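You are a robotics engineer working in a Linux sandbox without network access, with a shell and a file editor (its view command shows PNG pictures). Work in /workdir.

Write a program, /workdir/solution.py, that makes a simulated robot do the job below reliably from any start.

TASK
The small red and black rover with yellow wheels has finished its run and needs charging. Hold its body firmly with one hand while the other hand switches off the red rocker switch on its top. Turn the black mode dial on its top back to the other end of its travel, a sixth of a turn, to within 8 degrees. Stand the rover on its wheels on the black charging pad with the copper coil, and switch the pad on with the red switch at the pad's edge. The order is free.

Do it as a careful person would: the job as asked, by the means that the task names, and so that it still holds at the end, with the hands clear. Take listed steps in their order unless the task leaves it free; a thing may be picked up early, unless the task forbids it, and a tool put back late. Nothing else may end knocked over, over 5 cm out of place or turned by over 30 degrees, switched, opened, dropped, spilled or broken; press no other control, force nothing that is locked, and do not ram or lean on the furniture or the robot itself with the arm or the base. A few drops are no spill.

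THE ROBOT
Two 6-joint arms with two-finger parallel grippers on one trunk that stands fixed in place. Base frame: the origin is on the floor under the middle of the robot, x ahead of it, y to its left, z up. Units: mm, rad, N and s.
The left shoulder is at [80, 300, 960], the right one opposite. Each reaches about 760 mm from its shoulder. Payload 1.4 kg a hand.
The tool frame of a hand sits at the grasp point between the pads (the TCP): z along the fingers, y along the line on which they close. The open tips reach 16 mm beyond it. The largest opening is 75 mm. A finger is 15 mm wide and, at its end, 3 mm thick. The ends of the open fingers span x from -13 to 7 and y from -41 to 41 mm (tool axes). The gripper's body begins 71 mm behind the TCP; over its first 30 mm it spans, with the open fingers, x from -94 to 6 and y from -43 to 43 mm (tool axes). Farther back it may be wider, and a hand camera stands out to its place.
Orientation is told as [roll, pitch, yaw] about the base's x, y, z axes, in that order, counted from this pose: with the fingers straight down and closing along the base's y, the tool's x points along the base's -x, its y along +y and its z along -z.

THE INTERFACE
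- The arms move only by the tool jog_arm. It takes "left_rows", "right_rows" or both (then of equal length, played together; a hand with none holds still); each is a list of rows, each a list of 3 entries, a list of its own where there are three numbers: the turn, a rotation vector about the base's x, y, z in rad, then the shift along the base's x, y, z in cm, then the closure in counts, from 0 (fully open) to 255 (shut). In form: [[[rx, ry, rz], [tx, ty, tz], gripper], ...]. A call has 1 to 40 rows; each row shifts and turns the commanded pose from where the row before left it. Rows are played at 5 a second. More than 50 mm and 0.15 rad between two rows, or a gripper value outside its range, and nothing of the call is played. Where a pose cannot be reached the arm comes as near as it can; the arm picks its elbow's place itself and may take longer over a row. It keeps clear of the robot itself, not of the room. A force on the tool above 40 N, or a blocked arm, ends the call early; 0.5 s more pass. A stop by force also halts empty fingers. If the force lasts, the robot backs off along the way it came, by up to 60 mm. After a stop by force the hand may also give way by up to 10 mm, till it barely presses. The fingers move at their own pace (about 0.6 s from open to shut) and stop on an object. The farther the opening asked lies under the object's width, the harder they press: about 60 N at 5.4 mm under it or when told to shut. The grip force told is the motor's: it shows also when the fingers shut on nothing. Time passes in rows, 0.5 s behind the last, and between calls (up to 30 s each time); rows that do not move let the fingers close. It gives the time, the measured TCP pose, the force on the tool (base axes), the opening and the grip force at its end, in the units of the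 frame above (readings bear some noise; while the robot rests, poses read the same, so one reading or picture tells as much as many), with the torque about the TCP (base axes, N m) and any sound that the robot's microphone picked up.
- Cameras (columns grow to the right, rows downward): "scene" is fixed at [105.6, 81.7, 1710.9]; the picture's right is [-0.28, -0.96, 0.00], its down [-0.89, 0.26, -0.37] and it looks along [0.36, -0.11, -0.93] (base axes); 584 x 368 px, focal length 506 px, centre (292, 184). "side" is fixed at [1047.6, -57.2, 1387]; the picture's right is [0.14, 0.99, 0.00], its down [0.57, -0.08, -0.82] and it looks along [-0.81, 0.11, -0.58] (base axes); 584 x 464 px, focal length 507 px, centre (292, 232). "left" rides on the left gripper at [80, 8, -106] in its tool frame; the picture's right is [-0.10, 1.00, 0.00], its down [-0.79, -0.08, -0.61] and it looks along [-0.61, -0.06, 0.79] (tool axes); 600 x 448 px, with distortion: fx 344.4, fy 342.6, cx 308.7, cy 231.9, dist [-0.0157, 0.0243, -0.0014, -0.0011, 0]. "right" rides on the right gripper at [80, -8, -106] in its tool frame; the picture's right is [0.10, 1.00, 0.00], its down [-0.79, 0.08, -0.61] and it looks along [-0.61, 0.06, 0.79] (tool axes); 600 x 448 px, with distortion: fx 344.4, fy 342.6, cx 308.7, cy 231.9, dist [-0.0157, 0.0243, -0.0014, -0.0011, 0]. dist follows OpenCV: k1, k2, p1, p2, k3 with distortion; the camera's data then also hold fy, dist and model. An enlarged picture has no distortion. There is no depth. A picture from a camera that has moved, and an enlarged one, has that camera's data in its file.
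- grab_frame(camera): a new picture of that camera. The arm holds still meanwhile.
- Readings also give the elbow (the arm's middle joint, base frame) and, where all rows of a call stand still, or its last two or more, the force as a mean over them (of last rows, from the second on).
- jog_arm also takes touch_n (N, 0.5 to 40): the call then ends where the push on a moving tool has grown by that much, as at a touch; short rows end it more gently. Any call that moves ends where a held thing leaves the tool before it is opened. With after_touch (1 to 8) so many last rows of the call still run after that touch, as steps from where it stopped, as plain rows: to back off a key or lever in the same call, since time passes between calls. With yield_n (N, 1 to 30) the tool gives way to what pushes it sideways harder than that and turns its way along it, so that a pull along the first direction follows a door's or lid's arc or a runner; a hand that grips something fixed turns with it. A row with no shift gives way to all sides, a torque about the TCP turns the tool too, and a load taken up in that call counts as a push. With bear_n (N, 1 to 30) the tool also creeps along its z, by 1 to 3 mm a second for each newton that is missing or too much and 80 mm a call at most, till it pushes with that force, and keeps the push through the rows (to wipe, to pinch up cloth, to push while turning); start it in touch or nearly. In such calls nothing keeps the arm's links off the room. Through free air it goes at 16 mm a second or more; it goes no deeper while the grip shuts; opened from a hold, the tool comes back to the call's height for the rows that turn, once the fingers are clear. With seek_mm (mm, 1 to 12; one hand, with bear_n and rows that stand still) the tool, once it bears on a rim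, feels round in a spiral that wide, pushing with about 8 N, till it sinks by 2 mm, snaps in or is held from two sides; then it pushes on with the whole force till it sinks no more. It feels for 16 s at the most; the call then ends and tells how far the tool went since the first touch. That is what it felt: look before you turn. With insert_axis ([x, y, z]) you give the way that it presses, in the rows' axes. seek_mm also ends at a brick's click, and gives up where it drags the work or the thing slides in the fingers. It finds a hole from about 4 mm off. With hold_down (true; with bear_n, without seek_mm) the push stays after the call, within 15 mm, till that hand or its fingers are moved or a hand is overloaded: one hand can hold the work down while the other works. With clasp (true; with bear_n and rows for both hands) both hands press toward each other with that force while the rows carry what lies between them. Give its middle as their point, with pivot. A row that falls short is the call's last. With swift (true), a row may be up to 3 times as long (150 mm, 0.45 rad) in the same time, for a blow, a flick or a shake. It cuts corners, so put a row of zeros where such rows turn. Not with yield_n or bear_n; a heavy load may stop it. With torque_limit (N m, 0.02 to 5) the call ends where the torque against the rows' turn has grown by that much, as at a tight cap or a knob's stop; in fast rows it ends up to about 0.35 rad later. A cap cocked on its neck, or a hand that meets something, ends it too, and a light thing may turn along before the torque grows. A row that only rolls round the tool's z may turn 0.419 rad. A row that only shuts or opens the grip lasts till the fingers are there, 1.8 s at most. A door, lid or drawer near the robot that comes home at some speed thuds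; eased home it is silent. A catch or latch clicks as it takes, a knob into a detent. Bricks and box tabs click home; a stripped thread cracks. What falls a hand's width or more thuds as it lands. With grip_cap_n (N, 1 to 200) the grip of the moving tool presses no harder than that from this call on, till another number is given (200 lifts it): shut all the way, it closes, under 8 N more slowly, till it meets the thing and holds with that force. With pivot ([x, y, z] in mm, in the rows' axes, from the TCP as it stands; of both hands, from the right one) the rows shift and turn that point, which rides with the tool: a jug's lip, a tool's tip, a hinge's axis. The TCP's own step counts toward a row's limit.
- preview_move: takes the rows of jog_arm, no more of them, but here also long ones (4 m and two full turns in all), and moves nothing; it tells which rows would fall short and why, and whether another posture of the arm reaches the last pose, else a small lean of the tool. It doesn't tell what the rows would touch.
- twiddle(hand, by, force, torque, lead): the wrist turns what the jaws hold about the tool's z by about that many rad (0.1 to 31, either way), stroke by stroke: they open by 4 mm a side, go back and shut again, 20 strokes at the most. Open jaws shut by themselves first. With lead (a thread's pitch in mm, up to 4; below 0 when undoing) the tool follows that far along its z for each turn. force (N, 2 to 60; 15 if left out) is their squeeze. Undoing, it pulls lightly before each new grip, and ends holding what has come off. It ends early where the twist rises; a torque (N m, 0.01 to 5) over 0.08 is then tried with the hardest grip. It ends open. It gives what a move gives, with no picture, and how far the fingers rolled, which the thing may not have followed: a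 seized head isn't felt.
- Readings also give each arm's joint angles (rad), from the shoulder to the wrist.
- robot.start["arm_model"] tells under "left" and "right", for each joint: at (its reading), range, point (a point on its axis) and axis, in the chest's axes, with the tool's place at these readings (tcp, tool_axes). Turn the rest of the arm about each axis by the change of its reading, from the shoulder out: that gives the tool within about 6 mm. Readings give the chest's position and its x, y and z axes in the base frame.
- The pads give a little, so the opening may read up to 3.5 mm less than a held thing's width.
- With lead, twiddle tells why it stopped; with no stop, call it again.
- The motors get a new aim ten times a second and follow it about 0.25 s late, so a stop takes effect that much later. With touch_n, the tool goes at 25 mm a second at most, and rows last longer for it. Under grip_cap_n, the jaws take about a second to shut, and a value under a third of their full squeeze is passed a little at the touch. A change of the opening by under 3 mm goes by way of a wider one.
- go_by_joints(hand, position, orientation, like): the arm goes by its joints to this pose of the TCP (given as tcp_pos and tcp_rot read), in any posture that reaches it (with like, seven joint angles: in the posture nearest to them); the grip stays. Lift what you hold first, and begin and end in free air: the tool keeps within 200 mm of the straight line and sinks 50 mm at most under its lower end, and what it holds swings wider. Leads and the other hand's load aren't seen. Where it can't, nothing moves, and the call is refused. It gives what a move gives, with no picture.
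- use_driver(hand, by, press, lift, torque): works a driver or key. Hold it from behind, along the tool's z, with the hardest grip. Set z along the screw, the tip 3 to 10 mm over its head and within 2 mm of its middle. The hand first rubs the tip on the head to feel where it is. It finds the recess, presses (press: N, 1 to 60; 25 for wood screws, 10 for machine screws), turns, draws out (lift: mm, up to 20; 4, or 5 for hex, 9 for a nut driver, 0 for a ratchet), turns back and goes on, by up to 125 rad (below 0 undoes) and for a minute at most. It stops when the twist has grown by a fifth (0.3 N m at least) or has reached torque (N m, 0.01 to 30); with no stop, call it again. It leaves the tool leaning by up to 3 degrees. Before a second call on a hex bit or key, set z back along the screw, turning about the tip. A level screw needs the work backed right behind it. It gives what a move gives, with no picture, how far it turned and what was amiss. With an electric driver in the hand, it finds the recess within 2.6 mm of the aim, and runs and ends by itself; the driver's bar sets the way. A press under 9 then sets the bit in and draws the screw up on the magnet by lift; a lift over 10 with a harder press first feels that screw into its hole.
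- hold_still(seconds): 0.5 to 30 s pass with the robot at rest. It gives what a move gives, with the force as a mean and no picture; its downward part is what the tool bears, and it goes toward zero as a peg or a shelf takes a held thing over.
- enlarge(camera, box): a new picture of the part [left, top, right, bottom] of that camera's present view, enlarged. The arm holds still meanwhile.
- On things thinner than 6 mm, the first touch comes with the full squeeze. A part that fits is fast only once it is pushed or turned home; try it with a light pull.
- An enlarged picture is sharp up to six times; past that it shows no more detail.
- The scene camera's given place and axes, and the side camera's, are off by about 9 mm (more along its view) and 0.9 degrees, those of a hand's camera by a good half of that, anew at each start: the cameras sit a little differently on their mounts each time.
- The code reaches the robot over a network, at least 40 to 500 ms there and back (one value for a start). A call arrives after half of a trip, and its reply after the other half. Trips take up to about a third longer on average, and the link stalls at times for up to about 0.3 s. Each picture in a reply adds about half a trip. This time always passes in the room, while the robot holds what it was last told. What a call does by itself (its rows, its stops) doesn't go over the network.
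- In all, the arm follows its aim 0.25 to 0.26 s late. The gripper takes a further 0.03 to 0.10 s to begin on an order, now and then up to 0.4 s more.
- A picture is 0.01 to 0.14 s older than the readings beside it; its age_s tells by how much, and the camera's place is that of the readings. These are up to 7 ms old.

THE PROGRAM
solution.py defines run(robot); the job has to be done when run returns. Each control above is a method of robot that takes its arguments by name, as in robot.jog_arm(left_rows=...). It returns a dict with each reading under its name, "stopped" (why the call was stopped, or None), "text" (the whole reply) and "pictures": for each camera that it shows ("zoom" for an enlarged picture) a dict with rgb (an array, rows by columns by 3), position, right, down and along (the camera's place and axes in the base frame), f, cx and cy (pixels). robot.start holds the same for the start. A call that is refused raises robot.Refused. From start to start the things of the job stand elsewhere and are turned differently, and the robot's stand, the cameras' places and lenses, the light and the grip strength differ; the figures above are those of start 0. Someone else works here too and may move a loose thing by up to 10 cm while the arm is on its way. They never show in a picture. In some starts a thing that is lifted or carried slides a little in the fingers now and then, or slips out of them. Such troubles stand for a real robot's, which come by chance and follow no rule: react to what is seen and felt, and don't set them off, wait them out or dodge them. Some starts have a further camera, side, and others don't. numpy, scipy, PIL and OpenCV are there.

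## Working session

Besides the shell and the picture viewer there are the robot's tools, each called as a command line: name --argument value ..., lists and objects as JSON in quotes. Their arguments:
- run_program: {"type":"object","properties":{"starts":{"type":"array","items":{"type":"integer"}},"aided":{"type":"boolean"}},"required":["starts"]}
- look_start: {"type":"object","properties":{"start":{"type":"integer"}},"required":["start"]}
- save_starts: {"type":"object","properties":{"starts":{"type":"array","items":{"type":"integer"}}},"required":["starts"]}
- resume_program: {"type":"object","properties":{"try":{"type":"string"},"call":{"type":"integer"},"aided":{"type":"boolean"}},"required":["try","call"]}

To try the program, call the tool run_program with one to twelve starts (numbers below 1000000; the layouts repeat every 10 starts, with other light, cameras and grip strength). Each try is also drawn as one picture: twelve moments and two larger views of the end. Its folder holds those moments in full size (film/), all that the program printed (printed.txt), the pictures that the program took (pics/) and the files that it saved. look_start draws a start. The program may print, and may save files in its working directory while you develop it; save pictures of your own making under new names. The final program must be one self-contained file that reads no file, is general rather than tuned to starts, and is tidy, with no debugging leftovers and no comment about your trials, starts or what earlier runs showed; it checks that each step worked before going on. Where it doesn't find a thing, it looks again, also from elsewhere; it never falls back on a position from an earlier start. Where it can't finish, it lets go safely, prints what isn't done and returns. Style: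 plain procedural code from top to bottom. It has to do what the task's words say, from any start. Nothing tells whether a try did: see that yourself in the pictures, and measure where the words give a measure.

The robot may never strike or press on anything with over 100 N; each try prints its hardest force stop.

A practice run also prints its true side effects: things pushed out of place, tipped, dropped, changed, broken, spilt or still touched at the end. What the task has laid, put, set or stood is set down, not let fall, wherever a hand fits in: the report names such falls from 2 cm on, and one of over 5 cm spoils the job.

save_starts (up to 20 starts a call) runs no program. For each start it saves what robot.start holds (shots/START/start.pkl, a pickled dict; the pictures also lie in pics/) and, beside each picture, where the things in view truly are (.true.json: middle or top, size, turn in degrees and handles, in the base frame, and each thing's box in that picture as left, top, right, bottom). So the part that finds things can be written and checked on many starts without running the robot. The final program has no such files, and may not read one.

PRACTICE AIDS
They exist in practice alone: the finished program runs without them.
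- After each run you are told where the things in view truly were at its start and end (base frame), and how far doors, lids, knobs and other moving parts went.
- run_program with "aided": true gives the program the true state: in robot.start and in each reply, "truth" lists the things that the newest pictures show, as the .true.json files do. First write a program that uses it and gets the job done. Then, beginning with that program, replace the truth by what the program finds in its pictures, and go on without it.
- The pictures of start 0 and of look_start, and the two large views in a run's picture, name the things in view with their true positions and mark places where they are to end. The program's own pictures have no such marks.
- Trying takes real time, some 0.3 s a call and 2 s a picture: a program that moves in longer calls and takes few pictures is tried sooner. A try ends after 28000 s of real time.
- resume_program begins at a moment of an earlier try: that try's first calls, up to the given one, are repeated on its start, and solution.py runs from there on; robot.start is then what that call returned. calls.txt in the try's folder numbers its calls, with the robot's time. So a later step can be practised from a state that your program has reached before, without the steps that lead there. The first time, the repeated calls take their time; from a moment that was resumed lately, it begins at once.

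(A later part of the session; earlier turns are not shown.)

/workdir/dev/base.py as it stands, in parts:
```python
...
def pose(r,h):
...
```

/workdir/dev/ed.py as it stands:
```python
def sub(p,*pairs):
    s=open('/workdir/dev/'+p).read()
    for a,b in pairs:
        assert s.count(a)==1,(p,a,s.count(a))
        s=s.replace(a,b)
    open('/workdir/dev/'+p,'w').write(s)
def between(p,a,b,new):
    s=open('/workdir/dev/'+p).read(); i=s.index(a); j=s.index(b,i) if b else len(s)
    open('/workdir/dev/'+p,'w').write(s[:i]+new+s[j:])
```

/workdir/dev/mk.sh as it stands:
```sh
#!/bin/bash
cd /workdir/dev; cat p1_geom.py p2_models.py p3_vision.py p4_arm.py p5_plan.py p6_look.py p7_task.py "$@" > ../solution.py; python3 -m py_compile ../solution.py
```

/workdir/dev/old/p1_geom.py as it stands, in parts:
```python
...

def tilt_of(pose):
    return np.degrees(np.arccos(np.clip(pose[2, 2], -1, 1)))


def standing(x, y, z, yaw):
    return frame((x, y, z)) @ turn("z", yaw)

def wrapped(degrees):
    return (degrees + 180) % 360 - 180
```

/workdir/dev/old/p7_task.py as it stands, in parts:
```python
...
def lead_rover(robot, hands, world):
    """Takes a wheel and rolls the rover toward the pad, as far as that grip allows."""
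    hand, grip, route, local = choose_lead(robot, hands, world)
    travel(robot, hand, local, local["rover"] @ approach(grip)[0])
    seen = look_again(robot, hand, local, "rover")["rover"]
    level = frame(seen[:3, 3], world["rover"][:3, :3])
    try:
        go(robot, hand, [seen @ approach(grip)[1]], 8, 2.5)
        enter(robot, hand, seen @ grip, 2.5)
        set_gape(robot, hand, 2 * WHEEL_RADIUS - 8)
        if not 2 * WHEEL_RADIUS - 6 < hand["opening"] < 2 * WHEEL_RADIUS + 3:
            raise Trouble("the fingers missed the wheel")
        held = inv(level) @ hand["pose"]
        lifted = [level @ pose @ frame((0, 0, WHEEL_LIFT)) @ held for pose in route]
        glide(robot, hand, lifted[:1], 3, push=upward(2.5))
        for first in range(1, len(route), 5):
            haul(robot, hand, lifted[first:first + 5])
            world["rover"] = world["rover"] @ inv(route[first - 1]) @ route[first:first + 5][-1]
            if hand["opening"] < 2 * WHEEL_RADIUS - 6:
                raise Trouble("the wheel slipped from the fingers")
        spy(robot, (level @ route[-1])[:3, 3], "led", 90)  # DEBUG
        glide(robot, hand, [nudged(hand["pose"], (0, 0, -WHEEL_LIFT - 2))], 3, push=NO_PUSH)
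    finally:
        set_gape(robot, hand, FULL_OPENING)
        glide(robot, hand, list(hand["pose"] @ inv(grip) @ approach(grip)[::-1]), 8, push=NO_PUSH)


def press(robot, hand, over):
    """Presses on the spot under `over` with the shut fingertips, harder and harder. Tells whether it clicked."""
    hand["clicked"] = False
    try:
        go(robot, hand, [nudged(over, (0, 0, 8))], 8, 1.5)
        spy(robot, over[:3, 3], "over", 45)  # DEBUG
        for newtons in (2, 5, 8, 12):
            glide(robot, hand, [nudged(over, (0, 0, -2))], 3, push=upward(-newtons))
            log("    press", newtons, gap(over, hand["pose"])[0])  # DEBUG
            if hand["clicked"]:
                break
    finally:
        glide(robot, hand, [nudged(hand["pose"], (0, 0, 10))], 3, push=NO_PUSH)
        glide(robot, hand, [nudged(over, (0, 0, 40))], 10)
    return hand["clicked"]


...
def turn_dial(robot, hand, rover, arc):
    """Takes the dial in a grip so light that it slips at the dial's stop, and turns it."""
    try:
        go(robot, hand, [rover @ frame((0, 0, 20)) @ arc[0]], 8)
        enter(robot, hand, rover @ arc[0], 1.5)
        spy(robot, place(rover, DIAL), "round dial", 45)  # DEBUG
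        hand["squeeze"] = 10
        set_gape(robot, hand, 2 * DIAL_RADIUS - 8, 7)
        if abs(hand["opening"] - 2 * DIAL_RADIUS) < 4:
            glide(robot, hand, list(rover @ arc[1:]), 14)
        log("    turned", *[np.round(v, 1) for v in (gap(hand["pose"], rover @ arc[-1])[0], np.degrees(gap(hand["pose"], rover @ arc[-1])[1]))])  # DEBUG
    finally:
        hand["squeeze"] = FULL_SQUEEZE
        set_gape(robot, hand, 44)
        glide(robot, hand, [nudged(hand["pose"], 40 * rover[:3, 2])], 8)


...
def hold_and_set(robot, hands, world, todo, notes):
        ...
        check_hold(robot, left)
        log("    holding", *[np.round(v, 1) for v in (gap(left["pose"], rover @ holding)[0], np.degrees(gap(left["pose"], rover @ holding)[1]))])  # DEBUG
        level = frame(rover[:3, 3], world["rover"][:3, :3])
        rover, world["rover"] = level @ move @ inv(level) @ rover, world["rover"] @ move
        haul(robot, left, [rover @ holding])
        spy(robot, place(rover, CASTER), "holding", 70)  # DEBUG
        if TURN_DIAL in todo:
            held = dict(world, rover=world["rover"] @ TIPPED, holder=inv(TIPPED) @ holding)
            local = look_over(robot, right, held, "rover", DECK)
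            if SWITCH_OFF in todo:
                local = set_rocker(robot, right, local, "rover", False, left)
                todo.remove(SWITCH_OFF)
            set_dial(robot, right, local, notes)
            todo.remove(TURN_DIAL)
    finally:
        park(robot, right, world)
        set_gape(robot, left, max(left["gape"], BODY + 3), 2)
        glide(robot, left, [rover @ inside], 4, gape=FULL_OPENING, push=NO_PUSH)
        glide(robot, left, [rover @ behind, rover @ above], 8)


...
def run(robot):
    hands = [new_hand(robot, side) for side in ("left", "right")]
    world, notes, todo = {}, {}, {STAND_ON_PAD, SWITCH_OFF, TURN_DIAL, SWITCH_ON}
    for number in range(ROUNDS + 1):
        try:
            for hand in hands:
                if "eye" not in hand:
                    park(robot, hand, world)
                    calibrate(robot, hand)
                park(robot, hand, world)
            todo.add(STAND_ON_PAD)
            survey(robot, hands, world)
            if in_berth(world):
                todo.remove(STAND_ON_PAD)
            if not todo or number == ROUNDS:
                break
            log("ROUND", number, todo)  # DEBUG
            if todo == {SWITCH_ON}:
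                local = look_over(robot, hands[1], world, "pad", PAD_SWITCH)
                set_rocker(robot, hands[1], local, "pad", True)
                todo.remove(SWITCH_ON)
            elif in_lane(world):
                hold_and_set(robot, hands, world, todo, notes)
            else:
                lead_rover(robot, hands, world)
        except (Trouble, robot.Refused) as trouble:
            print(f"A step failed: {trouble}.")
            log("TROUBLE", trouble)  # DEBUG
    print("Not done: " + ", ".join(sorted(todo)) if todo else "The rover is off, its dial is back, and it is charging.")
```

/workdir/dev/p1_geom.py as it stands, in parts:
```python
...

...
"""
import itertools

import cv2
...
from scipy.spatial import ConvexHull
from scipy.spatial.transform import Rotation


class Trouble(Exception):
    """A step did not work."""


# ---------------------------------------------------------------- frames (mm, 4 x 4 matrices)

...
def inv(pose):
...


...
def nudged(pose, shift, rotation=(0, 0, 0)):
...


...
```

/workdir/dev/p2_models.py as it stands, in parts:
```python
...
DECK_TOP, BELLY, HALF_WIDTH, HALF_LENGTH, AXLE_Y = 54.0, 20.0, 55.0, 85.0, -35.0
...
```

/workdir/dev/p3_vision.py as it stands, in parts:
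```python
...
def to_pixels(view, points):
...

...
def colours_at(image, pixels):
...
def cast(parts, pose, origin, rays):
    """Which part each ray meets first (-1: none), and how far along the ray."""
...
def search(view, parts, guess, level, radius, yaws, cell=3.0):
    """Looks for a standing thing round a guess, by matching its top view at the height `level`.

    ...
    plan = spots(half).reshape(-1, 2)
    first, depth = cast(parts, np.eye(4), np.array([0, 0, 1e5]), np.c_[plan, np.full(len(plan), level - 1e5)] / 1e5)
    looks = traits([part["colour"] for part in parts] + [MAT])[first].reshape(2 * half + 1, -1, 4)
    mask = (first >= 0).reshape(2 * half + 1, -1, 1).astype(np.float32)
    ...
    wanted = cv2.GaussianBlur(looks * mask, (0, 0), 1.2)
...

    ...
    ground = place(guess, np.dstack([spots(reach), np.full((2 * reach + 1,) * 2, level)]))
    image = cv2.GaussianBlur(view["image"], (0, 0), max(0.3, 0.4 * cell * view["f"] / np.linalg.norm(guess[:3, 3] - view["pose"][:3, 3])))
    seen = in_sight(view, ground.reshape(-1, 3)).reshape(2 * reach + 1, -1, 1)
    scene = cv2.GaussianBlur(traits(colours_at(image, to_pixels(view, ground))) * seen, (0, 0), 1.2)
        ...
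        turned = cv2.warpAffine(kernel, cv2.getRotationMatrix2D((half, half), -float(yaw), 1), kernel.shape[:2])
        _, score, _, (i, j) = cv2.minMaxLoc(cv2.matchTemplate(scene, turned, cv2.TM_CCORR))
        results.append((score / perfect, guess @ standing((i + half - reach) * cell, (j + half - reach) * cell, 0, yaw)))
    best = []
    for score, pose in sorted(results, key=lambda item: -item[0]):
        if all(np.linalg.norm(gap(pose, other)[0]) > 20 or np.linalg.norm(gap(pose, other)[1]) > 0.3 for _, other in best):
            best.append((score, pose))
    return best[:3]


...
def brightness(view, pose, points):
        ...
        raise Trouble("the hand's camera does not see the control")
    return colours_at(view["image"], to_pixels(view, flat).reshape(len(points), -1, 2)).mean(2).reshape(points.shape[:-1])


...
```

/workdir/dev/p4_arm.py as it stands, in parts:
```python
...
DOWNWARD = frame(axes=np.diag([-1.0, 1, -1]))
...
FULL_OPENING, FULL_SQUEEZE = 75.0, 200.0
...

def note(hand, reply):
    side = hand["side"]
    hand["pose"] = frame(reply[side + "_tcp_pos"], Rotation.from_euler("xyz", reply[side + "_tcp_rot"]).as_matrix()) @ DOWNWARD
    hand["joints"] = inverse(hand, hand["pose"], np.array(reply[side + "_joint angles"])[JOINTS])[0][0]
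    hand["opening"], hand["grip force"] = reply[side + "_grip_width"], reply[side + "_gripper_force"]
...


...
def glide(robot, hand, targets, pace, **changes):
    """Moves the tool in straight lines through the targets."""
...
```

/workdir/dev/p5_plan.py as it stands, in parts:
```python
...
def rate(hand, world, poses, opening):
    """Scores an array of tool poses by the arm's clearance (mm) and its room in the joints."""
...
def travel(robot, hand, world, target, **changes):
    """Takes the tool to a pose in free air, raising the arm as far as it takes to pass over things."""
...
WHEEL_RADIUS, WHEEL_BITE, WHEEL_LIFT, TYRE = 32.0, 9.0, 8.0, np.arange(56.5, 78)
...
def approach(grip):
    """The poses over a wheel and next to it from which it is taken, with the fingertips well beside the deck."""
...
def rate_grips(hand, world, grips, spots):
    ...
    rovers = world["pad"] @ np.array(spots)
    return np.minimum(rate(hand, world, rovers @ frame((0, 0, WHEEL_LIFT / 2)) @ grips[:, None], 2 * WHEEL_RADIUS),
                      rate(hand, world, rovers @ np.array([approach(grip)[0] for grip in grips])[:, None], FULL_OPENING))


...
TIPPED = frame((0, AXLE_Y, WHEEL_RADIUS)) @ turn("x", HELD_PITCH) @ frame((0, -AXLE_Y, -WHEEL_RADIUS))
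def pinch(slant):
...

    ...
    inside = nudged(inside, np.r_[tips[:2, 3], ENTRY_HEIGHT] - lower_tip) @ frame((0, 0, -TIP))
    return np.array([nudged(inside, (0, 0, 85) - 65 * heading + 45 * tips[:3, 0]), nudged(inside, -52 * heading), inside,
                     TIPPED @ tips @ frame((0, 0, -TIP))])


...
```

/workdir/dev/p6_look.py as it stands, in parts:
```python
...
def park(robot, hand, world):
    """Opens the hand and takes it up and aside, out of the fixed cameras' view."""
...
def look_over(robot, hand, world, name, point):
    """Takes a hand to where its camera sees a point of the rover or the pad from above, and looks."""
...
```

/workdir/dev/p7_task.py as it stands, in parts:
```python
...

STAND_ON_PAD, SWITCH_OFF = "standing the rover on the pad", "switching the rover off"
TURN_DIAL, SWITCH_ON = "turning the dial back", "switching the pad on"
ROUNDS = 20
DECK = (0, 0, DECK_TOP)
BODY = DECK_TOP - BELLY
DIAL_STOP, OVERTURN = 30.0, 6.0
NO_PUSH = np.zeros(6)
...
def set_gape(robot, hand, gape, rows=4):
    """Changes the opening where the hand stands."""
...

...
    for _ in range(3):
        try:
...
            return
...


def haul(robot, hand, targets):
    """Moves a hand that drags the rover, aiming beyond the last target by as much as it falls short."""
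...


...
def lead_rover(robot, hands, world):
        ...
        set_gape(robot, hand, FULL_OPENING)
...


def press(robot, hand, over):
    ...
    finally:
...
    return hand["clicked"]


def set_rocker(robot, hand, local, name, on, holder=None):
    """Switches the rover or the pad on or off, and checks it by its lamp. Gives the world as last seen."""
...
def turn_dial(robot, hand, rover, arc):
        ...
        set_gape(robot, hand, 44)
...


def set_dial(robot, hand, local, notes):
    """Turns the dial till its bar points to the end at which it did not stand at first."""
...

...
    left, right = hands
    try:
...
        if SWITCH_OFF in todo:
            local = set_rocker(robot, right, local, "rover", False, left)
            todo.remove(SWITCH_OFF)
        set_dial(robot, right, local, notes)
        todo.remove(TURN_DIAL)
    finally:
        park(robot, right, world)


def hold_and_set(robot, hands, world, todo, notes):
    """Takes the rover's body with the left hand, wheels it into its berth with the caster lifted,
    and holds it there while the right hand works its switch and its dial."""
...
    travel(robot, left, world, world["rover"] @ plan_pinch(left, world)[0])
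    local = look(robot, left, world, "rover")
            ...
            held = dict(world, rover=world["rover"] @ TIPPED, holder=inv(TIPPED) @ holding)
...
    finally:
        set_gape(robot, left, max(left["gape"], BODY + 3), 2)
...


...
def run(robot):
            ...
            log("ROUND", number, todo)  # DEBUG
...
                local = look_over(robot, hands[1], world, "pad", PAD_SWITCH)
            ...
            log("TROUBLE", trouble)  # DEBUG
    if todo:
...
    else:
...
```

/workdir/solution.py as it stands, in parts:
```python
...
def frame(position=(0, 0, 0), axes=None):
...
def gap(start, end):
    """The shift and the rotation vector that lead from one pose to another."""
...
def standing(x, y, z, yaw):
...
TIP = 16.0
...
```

run_program --starts '[36,43]'

```text
start 36: the program ran to its end; ended at 536 s after 204 calls; force stops 0; side effects: none; picture: runs/028_start36/film.png
truly, at the start (base frame, mm): rover middle [686.0, 111.0, 807.0], turned -6.0 degrees; rover power switch middle [649.0, 80.0, 836.0], turned to 12.0 degrees (shut -12.0, open 12.0); rover mode dial middle [691.0, 156.0, 844.0], turned to 60.0 degrees (shut 0.0, open 60.0); charging pad plate top [530.0, -150.0, 783.0], turned 0.0 degrees; charging pad power switch middle [380.0, -131.0, 812.0], turned to -12.0 degrees (shut -12.0, open 12.0); marker cone middle [645.0, 400.0, 824.0], turned 51.0 degrees; rover right wheel middle [615.0, 89.0, 812.0], turned to 0.0 degrees (shut 0.0, open 360.0); rover go button middle [706.0, 63.0, 838.0], slid to -0.0 (shut 0.0, open 3.0); rover left wheel middle [750.0, 74.0, 812.0], turned to 0.0 degrees (shut 0.0, open 360.0)
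truly, at the end (base frame, mm): rover middle [524.0, -148.0, 810.0], turned 5.0 degrees; rover power switch middle [494.0, -185.0, 839.0], turned to -12.0 degrees (shut -12.0, open 12.0); rover mode dial middle [520.0, -102.0, 847.0], turned to 0.0 degrees (shut 0.0, open 60.0); charging pad power switch middle [380.0, -129.0, 812.0], turned to 12.0 degrees (shut -12.0, open 12.0); marker cone middle [645.0, 400.0, 824.0], turned 51.0 degrees; rover right wheel middle [459.0, -183.0, 815.0], turned to 35.6 degrees (shut 0.0, open 360.0); rover go button middle [553.0, -190.0, 841.0], slid to -0.0 (shut 0.0, open 3.0)
truly, parts that move: rover power switch turns from -12 (shut) to 12 (open) degrees: 12 at the start, -12 to 12 on the way, -12 at the end; rover mode dial turns from 0 (shut) to 60 (open) degrees: 60 at the start, -0 to 60 on the way, 0 at the end; charging pad power switch turns from -12 (shut) to 12 (open) degrees: -12 at the start, -12 to 12 on the way, 12 at the end; rover right wheel turns from 0 (shut) to 360 (open) degrees: 0 at the start, -6.4 to 36.4 on the way, 35.6 at the end; rover go button slides from 0 (shut) to 3 (open) mm: -0 at the start, -0 to -0 on the way, -0 at the end; rover left wheel turns from 0 (shut) to 360 (open) degrees: 0 at the start, -1.5 to 183.7 on the way, 183.7 at the end
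A step failed: the rover may have been moved.
A step failed: the rover may have been moved.
The rover is off, its dial is back, and it is charging.

start 43: the program ran to its end; ended at 260 s after 134 calls; force stops 0; side effects: none; picture: runs/028_start43/film.png
truly, at the start (base frame, mm): rover middle [588.0, 44.0, 807.0], turned 2.0 degrees; rover power switch middle [556.0, 9.0, 836.0], turned to 12.0 degrees (shut -12.0, open 12.0); rover mode dial middle [586.0, 90.0, 844.0], turned to 60.0 degrees (shut 0.0, open 60.0); charging pad plate top [530.0, -200.0, 783.0], turned 0.0 degrees; charging pad power switch middle [380.0, -181.0, 812.0], turned to -12.0 degrees (shut -12.0, open 12.0); marker cone middle [510.0, 292.0, 824.0], turned 51.0 degrees; rover right wheel middle [521.0, 13.0, 812.0], turned to 0.0 degrees (shut 0.0, open 360.0); rover go button middle [615.0, 1.0, 838.0], slid to -0.0 (shut 0.0, open 3.0); rover left wheel middle [657.0, 17.0, 812.0], turned to 0.0 degrees (shut 0.0, open 360.0)
truly, at the end (base frame, mm): rover middle [525.0, -194.0, 810.0], turned 5.0 degrees; rover power switch middle [496.0, -232.0, 839.0], turned to -12.0 degrees (shut -12.0, open 12.0); rover mode dial middle [522.0, -149.0, 847.0], turned to 0.0 degrees (shut 0.0, open 60.0); charging pad power switch middle [380.0, -179.0, 812.0], turned to 12.0 degrees (shut -12.0, open 12.0); marker cone middle [510.0, 292.0, 824.0], turned 51.0 degrees; rover right wheel middle [460.0, -229.0, 815.0], turned to 119.5 degrees (shut 0.0, open 360.0); rover go button middle [554.0, -237.0, 841.0], slid to -0.0 (shut 0.0, open 3.0)
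truly, parts that move: rover power switch turns from -12 (shut) to 12 (open) degrees: 12 at the start, -12 to 12 on the way, -12 at the end; rover mode dial turns from 0 (shut) to 60 (open) degrees: 60 at the start, -0 to 60 on the way, 0 at the end; charging pad power switch turns from -12 (shut) to 12 (open) degrees: -12 at the start, -12 to 12 on the way, 12 at the end; rover right wheel turns from 0 (shut) to 360 (open) degrees: 0 at the start, 0 to 119.5 on the way, 119.5 at the end; rover go button slides from 0 (shut) to 3 (open) mm: -0 at the start, -0 to -0 on the way, -0 at the end; rover left wheel turns from 0 (shut) to 360 (open) degrees: 0 at the start, 0 to 213.1 on the way, 213.1 at the end
The rover is off, its dial is back, and it is charging.
```

```bash
cd /workdir/dev; cp p*.py old/; python3 - <<'E'
from ed import *
sub('p1_geom.py',('''import itertools
''','''"""Parks the rover on its charging pad, switches it off, turns its dial back and switches the pad on.

The rover and the pad are found by fitting the outlines of their models to the pictures: first in
an overview, then with the camera of the hand that is about to touch them. One hand rolls the rover
up to the pad by a wheel. The left hand grips its body, wheels it over the coil and holds it, while
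the right hand works its switch and its dial. The switches are checked by their lamps, the dial by
its bar, and the rover's place by a new overview after every step.
"""
import itertools
'''),('''from scipy.spatial.transform import Rotation

''','''from scipy.spatial.transform import Rotation


class Trouble(Exception):
    """A step did not work."""


'''),('''def tilt_of(pose):
    return np.degrees(np.arccos(np.clip(pose[2, 2], -1, 1)))


''',''),('''def wrapped(degrees):
    return (degrees + 180) % 360 - 180


''',''))
sub('p4_arm.py',('''class Trouble(Exception):
    """A step did not work."""


''',''),('''    hand["force"] = np.array(reply[side + "_force"])
''','''    hand["force"] = np.array(reply[side + "_force"])  # DEBUG
'''))
sub('p7_task.py',('''def haul(robot, hand, targets):''','''def withdraw(robot, hand, target, pace, **changes):
    """Takes the fingers off a thing. A move that is stopped is taken up again, so that they do come clear."""
    for _ in range(3):
        try:
            glide(robot, hand, [target], pace, push=NO_PUSH, **changes)
            return
        except Trouble as trouble:
            print(f"While letting go, {trouble}.")


def haul(robot, hand, targets):'''),
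('''        glide(robot, hand, list(hand["pose"] @ inv(grip) @ approach(grip)[::-1]), 8, push=NO_PUSH)
''','''        for pose in hand["pose"] @ inv(grip) @ approach(grip)[::-1]:
            withdraw(robot, hand, pose, 8)
'''),
('''        glide(robot, hand, [nudged(hand["pose"], (0, 0, 10))], 3, push=NO_PUSH)
        glide(robot, hand, [nudged(over, (0, 0, 40))], 10)
''','''        withdraw(robot, hand, nudged(hand["pose"], (0, 0, 10)), 3)
        withdraw(robot, hand, nudged(over, (0, 0, 40)), 10)
'''),
('''        glide(robot, hand, [nudged(hand["pose"], 40 * rover[:3, 2])], 8)
''','''        withdraw(robot, hand, nudged(hand["pose"], 40 * rover[:3, 2]), 8)
'''),
('''def hold_and_set(robot, hands, world, todo, notes):''','''def work_controls(robot, hands, world, todo, notes):
    """Switches the held rover off and turns its dial back, with the right hand."""
    left, right = hands
    try:
        local = look_over(robot, right, world, "rover", DECK)
        if SWITCH_OFF in todo:
            local = set_rocker(robot, right, local, "rover", False, left)
            todo.remove(SWITCH_OFF)
        set_dial(robot, right, local, notes)
        todo.remove(TURN_DIAL)
    finally:
        park(robot, right, world)


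def hold_and_set(robot, hands, world, todo, notes):'''),
('''    left, right = hands
    travel(robot, left, world''','''    left = hands[0]
    travel(robot, left, world'''),
('''            local = look_over(robot, right, held, "rover", DECK)
            if SWITCH_OFF in todo:
                local = set_rocker(robot, right, local, "rover", False, left)
                todo.remove(SWITCH_OFF)
            set_dial(robot, right, local, notes)
            todo.remove(TURN_DIAL)
    finally:
        park(robot, right, world)
        set_gape(robot, left, max(left["gape"], BODY + 3), 2)
        glide(robot, left, [rover @ inside], 4, gape=FULL_OPENING, push=NO_PUSH)
        glide(robot, left, [rover @ behind, rover @ above], 8)
''','''            work_controls(robot, hands, held, todo, notes)
    finally:
        set_gape(robot, left, max(left["gape"], BODY + 3), 2)
        withdraw(robot, left, rover @ inside, 4, gape=FULL_OPENING)
        withdraw(robot, left, rover @ behind, 8)
        withdraw(robot, left, rover @ above, 8)
'''),
('''STAND_ON_PAD, SWITCH_OFF = "standing the rover on the pad", "switching the rover off"
TURN_DIAL, SWITCH_ON = "turning the dial back", "switching the pad on"
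ROUNDS = 20


''',''),
('''DECK = (0, 0, DECK_TOP)
''','''STAND_ON_PAD, SWITCH_OFF = "standing the rover on the pad", "switching the rover off"
TURN_DIAL, SWITCH_ON = "turning the dial back", "switching the pad on"
ROUNDS = 20
DECK = (0, 0, DECK_TOP)
'''),
('if todo == {SWITCH_ON}:','if SWITCH_ON in todo and STAND_ON_PAD not in todo:'),
('''    print("Not done: " + ", ".join(sorted(todo)) if todo else "The rover is off, its dial is back, and it is charging.")
''','''    if todo:
        print("Not done: " + ", ".join(sorted(todo)) + ".")
    else:
        print("The rover is off, its dial is back, and it stands on the pad, which is on.")
'''))
E
cat > final.sh <<'E'
#!/bin/bash
cd /workdir/dev; cat p1_geom.py p2_models.py p3_vision.py p4_arm.py p5_plan.py p6_look.py p7_task.py | grep -v '# DEBUG$' > ../solution.py; python3 -m py_compile ../solution.py
E
chmod +x final.sh; ./final.sh; cd ..; wc solution.py; awk 'length>120{print FILENAME": "FNR": "length}' solution.py; python3 -m pyflakes solution.py 2>&1 | head; python3 - <<'E'
import ast,re,builtins
src=open('/workdir/solution.py').read(); t=ast.parse(src)
names=[]
for n in t.body:
    if isinstance(n,(ast.FunctionDef,ast.ClassDef)): names.append(n.name)
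    elif isinstance(n,ast.Assign): names+=[x.id for tg in n.targets for x in ast.walk(tg) if isinstance(x,ast.Name)]
loads={x.id for x in ast.walk(t) if isinstance(x,ast.Name) and isinstance(x.ctx,ast.Load)}
print('unused',[n for n in names if n not in loads])
stores={x.id for x in ast.walk(t) if isinstance(x,ast.Name) and isinstance(x.ctx,ast.Store)}|{a.arg for x in ast.walk(t) if isinstance(x,ast.arguments) for a in x.args+([x.kwarg] if x.kwarg else [])}|set(names)|set(dir(builtins))
print('undefined',loads-stores)
for f in t.body:
    if isinstance(f,ast.FunctionDef):
        l={x.id for x in ast.walk(f) if isinstance(x,ast.Name) and isinstance(x.ctx,ast.Load)}
        s={x.id for x in ast.walk(f) if isinstance(x,ast.Name) and isinstance(x.ctx,ast.Store)}|{a.arg for a in f.args.args}
        if s-l-{'_'}: print(f.name,s-l-{'_'})
print(re.findall(r'.*\n\n\n\n+.*',src), [m for m in re.findall(r'[^\n]+\n\n?(?:def |# -----)[^\n]*',src) if not m.startswith('#')])
E
```

```text
 1210  7686 59333 solution.py
solution.py: 331: 138
solution.py: 338: 121
solution.py: 341: 123
solution.py: 363: 122
solution.py: 428: 127
solution.py: 696: 121
solution.py: 753: 121
python3.13: No module named pyflakes
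unused ['run']
undefined {'np', 'trouble', 'itertools', 'ConvexHull', 'cv2', 'dijkstra', 'Rotation'}
search {'depth'}
[] []
```

```bash
cd /workdir/dev; python3 - <<'E'
from ed import *
sub('p3_vision.py',('''    first, depth = cast(parts, np.eye(4), np.array([0, 0, 1e5]), np.c_[plan, np.full(len(plan), level - 1e5)] / 1e5)
''','''    first = cast(parts, np.eye(4), np.array([0, 0, 1e5]), np.c_[plan, np.full(len(plan), level - 1e5)] / 1e5)[0]
'''),('''    image = cv2.GaussianBlur(view["image"], (0, 0), max(0.3, 0.4 * cell * view["f"] / np.linalg.norm(guess[:3, 3] - view["pose"][:3, 3])))
''','''    distance = np.linalg.norm(guess[:3, 3] - view["pose"][:3, 3])
    image = cv2.GaussianBlur(view["image"], (0, 0), max(0.3, 0.4 * cell * view["f"] / distance))
'''),('''        _, score, _, (i, j) = cv2.minMaxLoc(cv2.matchTemplate(scene, turned, cv2.TM_CCORR))
        results.append((score / perfect, guess @ standing((i + half - reach) * cell, (j + half - reach) * cell, 0, yaw)))
''','''        _, score, _, corner = cv2.minMaxLoc(cv2.matchTemplate(scene, turned, cv2.TM_CCORR))
        results.append((score / perfect, guess @ standing(*np.add(corner, half - reach) * cell, 0, yaw)))
'''),('''        if all(np.linalg.norm(gap(pose, other)[0]) > 20 or np.linalg.norm(gap(pose, other)[1]) > 0.3 for _, other in best):
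''','''        if all((np.linalg.norm(gap(pose, other), axis=1) > (20, 0.3)).any() for _, other in best):
'''),('''    return colours_at(view["image"], to_pixels(view, flat).reshape(len(points), -1, 2)).mean(2).reshape(points.shape[:-1])
''','''    colours = colours_at(view["image"], to_pixels(view, flat).reshape(len(points), -1, 2))
    return colours.mean(2).reshape(points.shape[:-1])
'''))
sub('p4_arm.py',('''    hand["pose"] = frame(reply[side + "_tcp_pos"], Rotation.from_euler("xyz", reply[side + "_tcp_rot"]).as_matrix()) @ DOWNWARD
''','''    axes = Rotation.from_euler("xyz", reply[side + "_tcp_rot"]).as_matrix()
    hand["pose"] = frame(reply[side + "_tcp_pos"], axes) @ DOWNWARD
'''),('''def note(hand, reply):
''','''def note(hand, reply):
    """Takes over a hand's readings from a reply."""
'''))
sub('p5_plan.py',('''    return np.minimum(rate(hand, world, rovers @ frame((0, 0, WHEEL_LIFT / 2)) @ grips[:, None], 2 * WHEEL_RADIUS),
                      rate(hand, world, rovers @ np.array([approach(grip)[0] for grip in grips])[:, None], FULL_OPENING))
''','''    overhead = np.array([approach(grip)[0] for grip in grips])
    return np.minimum(rate(hand, world, rovers @ frame((0, 0, WHEEL_LIFT / 2)) @ grips[:, None], 2 * WHEEL_RADIUS),
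                      rate(hand, world, rovers @ overhead[:, None], FULL_OPENING))
'''),('''    return np.array([nudged(inside, (0, 0, 85) - 65 * heading + 45 * tips[:3, 0]), nudged(inside, -52 * heading), inside,
                     TIPPED @ tips @ frame((0, 0, -TIP))])
''','''    return np.array([nudged(inside, (0, 0, 85) - 65 * heading + 45 * tips[:3, 0]), nudged(inside, -52 * heading),
                     inside, TIPPED @ tips @ frame((0, 0, -TIP))])
'''))
E
./final.sh; awk 'length>120{print FILENAME": "FNR": "length}' ../solution.py; python3 t45.py 2>&1 | sed -n 2p; ./mk.sh dbg.py
```

```text
20 7 31sc 0.91/25 0.88/25 | 31si 0.85/14 0.78/14 | 31R 0.95/13 0.81/5 | 31L 0.86/29 0.85/14 | 34sc 0.93/17 0.93/16 | 34si 0.66/11 0.98/10 | 34R 0.79/8 0.77/7 | 34L 0.78/23 0.73/19 | 36sc 0.87/12 0.87/14 | 36si 0.66/13 0.88/12 | 36R 0.84/36 0.29/69 | 36L 0.96/14 0.83/18 | 43sc 0.90/18 0.89/17 | 43si 0.73/14 0.94/13 | 43R 0.81/22 0.78/30 | 43L 0.16/74 0.86/16
```

run_program --starts '[100,101,102,103,104,105]'

```text
start 100: the program ran to its end; ended at 207 s after 110 calls; force stops 0; side effects: none; picture: runs/029_start100/film.png
truly, at the start (base frame, mm): rover middle [476.0, 116.0, 807.0], turned 30.0 degrees; rover power switch middle [465.0, 70.0, 836.0], turned to 12.0 degrees (shut -12.0, open 12.0); rover mode dial middle [453.0, 155.0, 844.0], turned to 60.0 degrees (shut 0.0, open 60.0); charging pad plate top [530.0, -100.0, 783.0], turned 0.0 degrees; charging pad power switch middle [380.0, -81.0, 812.0], turned to -12.0 degrees (shut -12.0, open 12.0); marker cone middle [392.0, 450.0, 824.0], turned 51.0 degrees; rover left wheel middle [550.0, 124.0, 812.0], turned to 0.0 degrees (shut 0.0, open 360.0); rover go button middle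 [520.0, 90.0, 838.0], slid to -0.0 (shut 0.0, open 3.0); rover right wheel middle [432.0, 56.0, 812.0], turned to 0.0 degrees (shut 0.0, open 360.0)
truly, at the end (base frame, mm): rover middle [527.0, -93.0, 810.0], turned 2.0 degrees; rover power switch middle [495.0, -129.0, 839.0], turned to -12.0 degrees (shut -12.0, open 12.0); rover mode dial middle [525.0, -47.0, 847.0], turned to 0.0 degrees (shut 0.0, open 60.0); charging pad plate top [530.0, -100.0, 783.0], turned 0.0 degrees; charging pad power switch middle [380.0, -79.0, 812.0], turned to 12.0 degrees (shut -12.0, open 12.0); marker cone middle [392.0, 450.0, 824.0], turned 51.0 degrees
truly, parts that move: rover power switch turns from -12 (shut) to 12 (open) degrees: 12 at the start, -12 to 12 on the way, -12 at the end; rover mode dial turns from 0 (shut) to 60 (open) degrees: 60 at the start, -0 to 60 on the way, 0 at the end; charging pad power switch turns from -12 (shut) to 12 (open) degrees: -12 at the start, -12 to 12 on the way, 12 at the end; rover left wheel turns from 0 (shut) to 360 (open) degrees: 0 at the start, 0 to 224 on the way, 224 at the end; rover go button slides from 0 (shut) to 3 (open) mm: -0 at the start, -0 to -0 on the way, -0 at the end; rover right wheel turns from 0 (shut) to 360 (open) degrees: 0 at the start, 0 to 98.3 on the way, 97.5 at the end
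The rover is off, its dial is back, and it stands on the pad, which is on.

start 101: the program ran to its end; ended at 211 s after 119 calls; force stops 0; side effects: none; picture: runs/029_start101/film.png
truly, at the start (base frame, mm): rover middle [535.0, 281.0, 807.0], turned 8.0 degrees; rover power switch middle [507.0, 242.0, 836.0], turned to 12.0 degrees (shut -12.0, open 12.0); rover mode dial middle [529.0, 326.0, 844.0], turned to 60.0 degrees (shut 0.0, open 60.0); charging pad plate top [530.0, -100.0, 783.0], turned 0.0 degrees; charging pad power switch middle [380.0, -81.0, 812.0], turned to -12.0 degrees (shut -12.0, open 12.0); marker cone middle [510.0, 516.0, 824.0], turned 51.0 degrees; rover right wheel middle [472.0, 242.0, 812.0], turned to 0.0 degrees (shut 0.0, open 360.0)
truly, at the end (base frame, mm): rover middle [538.0, -93.0, 810.0], turned 2.0 degrees; rover power switch middle [507.0, -130.0, 839.0], turned to -12.0 degrees (shut -12.0, open 12.0); rover mode dial middle [537.0, -48.0, 847.0], turned to 0.0 degrees (shut 0.0, open 60.0); charging pad plate top [530.0, -100.0, 783.0], turned 0.0 degrees; charging pad power switch middle [380.0, -79.0, 812.0], turned to 12.0 degrees (shut -12.0, open 12.0); marker cone middle [510.0, 516.0, 824.0], turned 51.0 degrees
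truly, parts that move: rover power switch turns from -12 (shut) to 12 (open) degrees: 12 at the start, -12 to 12 on the way, -12 at the end; rover mode dial turns from 0 (shut) to 60 (open) degrees: 60 at the start, -0 to 60 on the way, 0 at the end; charging pad power switch turns from -12 (shut) to 12 (open) degrees: -12 at the start, -12 to 12 on the way, 12 at the end; rover right wheel turns from 0 (shut) to 360 (open) degrees: 0 at the start, 0 to 128.7 on the way, 126.9 at the end; rover go button slides from 0 (shut) to 3 (open) mm: -0 at the start, -0 to -0 on the way, -0 at the end; rover left wheel turns from 0 (shut) to 360 (open) degrees: 0 at the start, 0 to 486.8 on the way, 486.8 at the end
A step failed: the rover may have been moved.
The rover is off, its dial is back, and it stands on the pad, which is on.

start 102: the program ran to its end; ended at 288 s after 138 calls; force stops 0; side effects: none; picture: runs/029_start102/film.png
truly, at the start (base frame, mm): rover middle [515.0, 190.0, 807.0], turned 12.0 degrees; rover power switch middle [490.0, 149.0, 836.0], turned to 12.0 degrees (shut -12.0, open 12.0); rover mode dial middle [505.0, 234.0, 844.0], turned to 60.0 degrees (shut 0.0, open 60.0); charging pad plate top [580.0, -100.0, 783.0], turned 0.0 degrees; charging pad power switch middle [430.0, -81.0, 812.0], turned to -12.0 degrees (shut -12.0, open 12.0); marker cone middle [449.0, 450.0, 824.0], turned 51.0 degrees; rover right wheel middle [455.0, 146.0, 812.0], turned to 0.0 degrees (shut 0.0, open 360.0); rover go button middle [549.0, 151.0, 838.0], slid to -0.0 (shut 0.0, open 3.0); rover left wheel middle [588.0, 175.0, 812.0], turned to 0.0 degrees (shut 0.0, open 360.0)
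truly, at the end (base frame, mm): rover middle [574.0, -95.0, 810.0], turned 3.0 degrees; rover power switch middle [543.0, -132.0, 839.0], turned to -12.0 degrees (shut -12.0, open 12.0); rover mode dial middle [571.0, -50.0, 847.0], turned to 0.0 degrees (shut 0.0, open 60.0); charging pad plate top [580.0, -100.0, 783.0], turned 0.0 degrees; charging pad power switch middle [430.0, -79.0, 812.0], turned to 12.0 degrees (shut -12.0, open 12.0); marker cone middle [449.0, 450.0, 824.0], turned 51.0 degrees
truly, parts that move: rover power switch turns from -12 (shut) to 12 (open) degrees: 12 at the start, -12 to 12 on the way, -12 at the end; rover mode dial turns from 0 (shut) to 60 (open) degrees: 60 at the start, -0 to 60 on the way, 0 at the end; charging pad power switch turns from -12 (shut) to 12 (open) degrees: -12 at the start, -12 to 12 on the way, 12 at the end; rover right wheel turns from 0 (shut) to 360 (open) degrees: 0 at the start, -0.2 to 24.9 on the way, 22.3 at the end; rover go button slides from 0 (shut) to 3 (open) mm: -0 at the start, -0 to -0 on the way, -0 at the end; rover left wheel turns from 0 (shut) to 360 (open) degrees: 0 at the start, 0 to 317.3 on the way, 317.3 at the end
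The rover is off, its dial is back, and it stands on the pad, which is on.

start 103: the program ran to its end; ended at 280 s after 125 calls; force stops 0; side effects: none; picture: runs/029_start103/film.png
truly, at the start (base frame, mm): rover middle [588.0, 44.0, 807.0], turned 2.0 degrees; rover power switch middle [556.0, 9.0, 836.0], turned to 12.0 degrees (shut -12.0, open 12.0); rover mode dial middle [586.0, 90.0, 844.0], turned to 60.0 degrees (shut 0.0, open 60.0); charging pad plate top [530.0, -200.0, 783.0], turned 0.0 degrees; charging pad power switch middle [380.0, -181.0, 812.0], turned to -12.0 degrees (shut -12.0, open 12.0); marker cone middle [510.0, 292.0, 824.0], turned 51.0 degrees; rover right wheel middle [521.0, 13.0, 812.0], turned to 0.0 degrees (shut 0.0, open 360.0); rover go button middle [615.0, 1.0, 838.0], slid to -0.0 (shut 0.0, open 3.0); rover left wheel middle [657.0, 17.0, 812.0], turned to 0.0 degrees (shut 0.0, open 360.0)
truly, at the end (base frame, mm): rover middle [525.0, -194.0, 810.0], turned 3.0 degrees; rover power switch middle [494.0, -230.0, 839.0], turned to -12.0 degrees (shut -12.0, open 12.0); rover mode dial middle [523.0, -148.0, 847.0], turned to 0.0 degrees (shut 0.0, open 60.0); charging pad plate top [530.0, -200.0, 783.0], turned 0.0 degrees; charging pad power switch middle [380.0, -179.0, 812.0], turned to 12.0 degrees (shut -12.0, open 12.0); marker cone middle [510.0, 292.0, 824.0], turned 51.0 degrees; rover right wheel middle [459.0, -226.0, 815.0], turned to 120.5 degrees (shut 0.0, open 360.0); rover go button middle [552.0, -237.0, 841.0], slid to -0.0 (shut 0.0, open 3.0)
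truly, parts that move: rover power switch turns from -12 (shut) to 12 (open) degrees: 12 at the start, -12 to 12 on the way, -12 at the end; rover mode dial turns from 0 (shut) to 60 (open) degrees: 60 at the start, -0 to 60 on the way, 0 at the end; charging pad power switch turns from -12 (shut) to 12 (open) degrees: -12 at the start, -12 to 12 on the way, 12 at the end; rover right wheel turns from 0 (shut) to 360 (open) degrees: 0 at the start, -0.3 to 121.6 on the way, 120.5 at the end; rover go button slides from 0 (shut) to 3 (open) mm: -0 at the start, -0 to -0 on the way, -0 at the end; rover left wheel turns from 0 (shut) to 360 (open) degrees: 0 at the start, -0.5 to 165.1 on the way, 165.1 at the end
A step failed: the rover may have been moved.
The rover is off, its dial is back, and it stands on the pad, which is on.

start 104: the program ran to its end; ended at 404 s after 180 calls; force stops 0; side effects: none; picture: runs/029_start104/film.png
truly, at the start (base frame, mm): rover middle [507.0, 74.0, 807.0], turned -20.0 degrees; rover power switch middle [464.0, 53.0, 836.0], turned to 12.0 degrees (shut -12.0, open 12.0); rover mode dial middle [523.0, 116.0, 844.0], turned to 60.0 degrees (shut 0.0, open 60.0); charging pad plate top [580.0, -150.0, 783.0], turned 0.0 degrees; charging pad power switch middle [430.0, -131.0, 812.0], turned to -12.0 degrees (shut -12.0, open 12.0); marker cone middle [510.0, 400.0, 824.0], turned 51.0 degrees; rover right wheel middle [433.0, 69.0, 812.0], turned to 0.0 degrees (shut 0.0, open 360.0); rover go button middle [515.0, 23.0, 838.0], slid to -0.0 (shut 0.0, open 3.0); rover left wheel middle [560.0, 22.0, 812.0], turned to 0.0 degrees (shut 0.0, open 360.0)
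truly, at the end (base frame, mm): rover middle [574.0, -153.0, 810.0], turned 4.0 degrees; rover power switch middle [544.0, -190.0, 839.0], turned to -12.0 degrees (shut -12.0, open 12.0); rover mode dial middle [571.0, -107.0, 847.0], turned to 0.0 degrees (shut 0.0, open 60.0); charging pad plate top [580.0, -150.0, 783.0], turned 0.0 degrees; charging pad power switch middle [430.0, -129.0, 812.0], turned to 12.0 degrees (shut -12.0, open 12.0); marker cone middle [510.0, 400.0, 824.0], turned 51.0 degrees; rover right wheel middle [508.0, -186.0, 815.0], turned to 87.1 degrees (shut 0.0, open 360.0)
truly, parts that move: rover power switch turns from -12 (shut) to 12 (open) degrees: 12 at the start, -12 to 12 on the way, -12 at the end; rover mode dial turns from 0 (shut) to 60 (open) degrees: 60 at the start, 0 to 60 on the way, 0 at the end; charging pad power switch turns from -12 (shut) to 12 (open) degrees: -12 at the start, -12 to 12 on the way, 12 at the end; rover right wheel turns from 0 (shut) to 360 (open) degrees: 0 at the start, 0 to 88.6 on the way, 87.1 at the end; rover go button slides from 0 (shut) to 3 (open) mm: -0 at the start, -0 to -0 on the way, -0 at the end; rover left wheel turns from 0 (shut) to 360 (open) degrees: 0 at the start, -2 to 235.3 on the way, 235.2 at the end
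A step failed: the rover may have been moved.
A step failed: something is in the way of the left fingers.
The rover is off, its dial is back, and it stands on the pad, which is on.

start 105: the program ran to its end; ended at 246 s after 114 calls; force stops 0; side effects: none; picture: runs/029_start105/film.png
truly, at the start (base frame, mm): rover middle [603.0, 171.0, 807.0], turned 38.0 degrees; rover power switch middle [598.0, 124.0, 836.0], turned to 12.0 degrees (shut -12.0, open 12.0); rover mode dial middle [575.0, 207.0, 844.0], turned to 60.0 degrees (shut 0.0, open 60.0); charging pad plate top [530.0, -100.0, 783.0], turned 0.0 degrees; charging pad power switch middle [380.0, -81.0, 812.0], turned to -12.0 degrees (shut -12.0, open 12.0); marker cone middle [510.0, 488.0, 824.0], turned 51.0 degrees; rover right wheel middle [568.0, 106.0, 812.0], turned to 0.0 degrees (shut 0.0, open 360.0); rover go button middle [650.0, 151.0, 838.0], slid to -0.0 (shut 0.0, open 3.0); rover left wheel middle [675.0, 189.0, 812.0], turned to 0.0 degrees (shut 0.0, open 360.0)
truly, at the end (base frame, mm): rover middle [528.0, -89.0, 810.0], turned 3.0 degrees; rover power switch middle [498.0, -126.0, 839.0], turned to -12.0 degrees (shut -12.0, open 12.0); rover mode dial middle [526.0, -43.0, 847.0], turned to 0.0 degrees (shut 0.0, open 60.0); charging pad plate top [530.0, -100.0, 783.0], turned 0.0 degrees; charging pad power switch middle [380.0, -79.0, 812.0], turned to 12.0 degrees (shut -12.0, open 12.0); marker cone middle [510.0, 488.0, 824.0], turned 51.0 degrees
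truly, parts that move: rover power switch turns from -12 (shut) to 12 (open) degrees: 12 at the start, -12 to 12 on the way, -12 at the end; rover mode dial turns from 0 (shut) to 60 (open) degrees: 60 at the start, -0 to 60 on the way, 0 at the end; charging pad power switch turns from -12 (shut) to 12 (open) degrees: -12 at the start, -12 to 12 on the way, 12 at the end; rover right wheel turns from 0 (shut) to 360 (open) degrees: 0 at the start, 0 to 110.9 on the way, 110.5 at the end; rover go button slides from 0 (shut) to 3 (open) mm: -0 at the start, -0 to -0 on the way, -0 at the end; rover left wheel turns from 0 (shut) to 360 (open) degrees: 0 at the start, 0 to 270.4 on the way, 270.4 at the end
The rover is off, its dial is back, and it stands on the pad, which is on.
```

```bash
cd /workdir; dev/lg.sh runs/029_start10[014] | cut -c1-330; grep -B16 "in the way" runs/029_start104/log.txt | cut -c1-130 | head -24
```

```text
== runs/029_start100
#0f.93 #1f.00 
 S rover -56 221 -2 0 0 30 #4l.75[10 7 -2] plan(right -82 -35 39 0 -15 0 -5 76 4 sc 27) #5l.72[2 4 -1] plan(right -80 -35 39 0 -20 0 -5 76 4 sc 20) #6a.64[1 -2 0] 
 S rover -8 70 2 -2 0 5 #10l.67[0 -1 -2] #11a.72[5 -4 -1] #14l.89[0 8 -6] #15a.79[0 -2 0] press2(0 -1 -5) #17a.73[0 0 1] lamp(82 56) #18a.72[4 0 -1] dial(-30 169) #20a.70[1 -1 0] dial(31 174) 
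 S rover -3 11 -1 -1 0 2 #23l.91[2 7 -4] #24a.85[2 -3 0] press2(0 1 -4) #26a.82[0 0 0] lamp(255 89) 
 S rover -3 11 -1 -1 0 2 
== runs/029_start101
#0f.76 #1f.94 #2f.98 
 S rover 4 387 -2 0 0 8 #5l.83[34 14 8] 
 !! TROUBLE the rover may have been moved
 S rover 4 387 -2 0 0 8 #8l.83[34 14 8] plan(left -80 -35 39 0 -20 0 -5 76 4 sc 20) #9a.74[-3 -4 3] 
 S rover -2 85 4 -2 1 6 #13l.76[26 7 13] #14a.74[1 1 0] #17l.85[22 12 2] #18a.80[5 0 1] press2(-2 -2 -4) swing(0 0 0 0 0 0) #20a.74[-1 2 1] lamp(88 59) #21a.71[0 2 -4] dial(-30 153) #23a.67[0 0 0] dial(31 147) 
 S rover 6 12 7 0 1 2 #26l.77[18 2 -3] #27a.88[4 1 2] press2(1 1 -3) #29a.81[-1 1 0] lamp(255 84) 
 S rover 6 12 7 0 1 2 
== runs/029_start104
#0f.91 #1f.96 
 S rover -70 230 0 0 0 -20 #4l.76[-1 22 -7] plan(right 75 -36 38 11 -25 -5 -45 190 -15 sc 21) #5l.75[9 24 1] 
 !! TROUBLE the rover may have been moved
 S rover -70 230 0 0 0 -20 #8l.75[-1 22 -7] plan(right 75 -36 38 11 -25 -5 -45 190 -15 sc 21) #9l.75[9 25 1] plan(left 75 -34 38 -11 -25 5 -70 240 0 sc 16) #10l.77[-1 22 -6] plan(left 75 -34 38 -11 -25 5 -70 240 0 sc 13) #11a.56[9 1 6] unsettled(-3 1 -4 0 1 0) unsettled(-9 4 -6 1 2 0) 
 !! TROUBLE something is in the way of the left fingers
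 S rover -71 230 0 0 0 -20 #14l.75[0 22 -7] plan(right 75 -36 38 11 -25 -5 -45 190 -15 sc 21) #15l.74[9 25 1] plan(left 75 -34 38 -11 -25 5 -70 240 0 sc 17) #16l.77[-1 22 -7] plan(left 75 -34 38 -11 -25 5 -70 240 0 sc 16) swing(-1 0 -3 0 0 0) #17a.56[9 1 6] 
 S rover -75 241 0 1 0 3 #21l.73[-1 22 -7] plan(right -82 -35 39 0 -15 0 -5 76 4 sc 16) #22l.73[8 24 2] plan(right -80 -35 39 0 -20 0 -5 76 4 sc 15) #23a.62[-1 0 0] 
 S rover -12 80 6 0 0 6 #27l.53[4 20 -3] #28a.63[3 1 2] #31l.82[10 17 -1] #32a.69[0 -3 0] press2(-3 -1 -3) #34a.62[0 1 1] lamp(55 41) #35a.65[4 0 -3] dial(-29 126) #37a.64[0 0 0] dial(31 124) 
 S rover -6 8 12 2 0 4 #40l.84[11 26 0] swing(2 1 0 0 -1 0) #41a.80[0 -1 -1] press2(-1 1 -3) #43a.80[0 -1 0] lamp(210 53) 
 S rover -6 8 11 2 0 4 
    settle [ 2.2 -1.1 10.4] [-0.5 -1.3 -0. ] [-1.  5. -2.  8.  0. -1.]
    l [573.5  30.7 850.6] lag [-6.5  4.4 -2.2] F [ 0.8 -1.7 -0.3] w 74.9 0.0 
    settle [-6.1  1.5 -4.2] [0.7 2.1 0.1] [ -1. -23.  58. -26.   0.  -1.]
    l [558.4  35.5 840.9] lag [1.8 0.1 3.6] F [-3.1  2.3  0.3] w 74.9 0.1 
    settle [ 9.  -3.3  5.5] [-1.2 -2.4 -0.1] [ -1.  -3. -14.  41.   0.  -1.]
    l [570.3  31.5 849.9] lag [-0.7  1.3  2. ] F [ 6.4 -3.  -1.1] w 74.9 0.1 
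    unsettled [-2.9  0.7 -3.5] [ 0.3  0.6 -0.2]
    l [572.5  24.5 814.6] lag [-4.7 -0.5 -7.7] F [-0.4  0.6  0.8] w 74.9 0.0 
    settle [-2.3  0.1  1.3] [0.2 0.6 0.2] [-1. -3.  9. -7.  0. -1.]
    l [568.9  25.9 808.3] lag [-3.3 -1.9 -0.1] F [-3.6  3.   0. ] w 74.9 0.0 
    settle [ 1.3 -1.3  7.6] [-0.4 -0.8 -0. ] [0. 1. 4. 5. 0. 4.]
    l [579.1  20.8 822.1] lag [-12.3   1.9  -6.3] F [-1.6  0.8 -1.6] w 74.9 0.1 
    unsettled [-8.9  3.8 -6.2] [1.2 2.4 0.1]
    l [577.7  21.3 822.2] lag [-2.1 -2.4 -0.3] F [ 2.1 -1.4  0. ] w 74.9 0.1 
    l [568.7  29.9 843.7] lag [ 2.8  0.6 10.3] F [-0.2  0.4 -1.7] w 74.9 0.0 
    l [566.8  31.4 869.4] lag [0.2 3.  0.9] F [ 0.9 -0.2  0.4] w 74.9 0.0 
TROUBLE something is in the way of the left fingers
```

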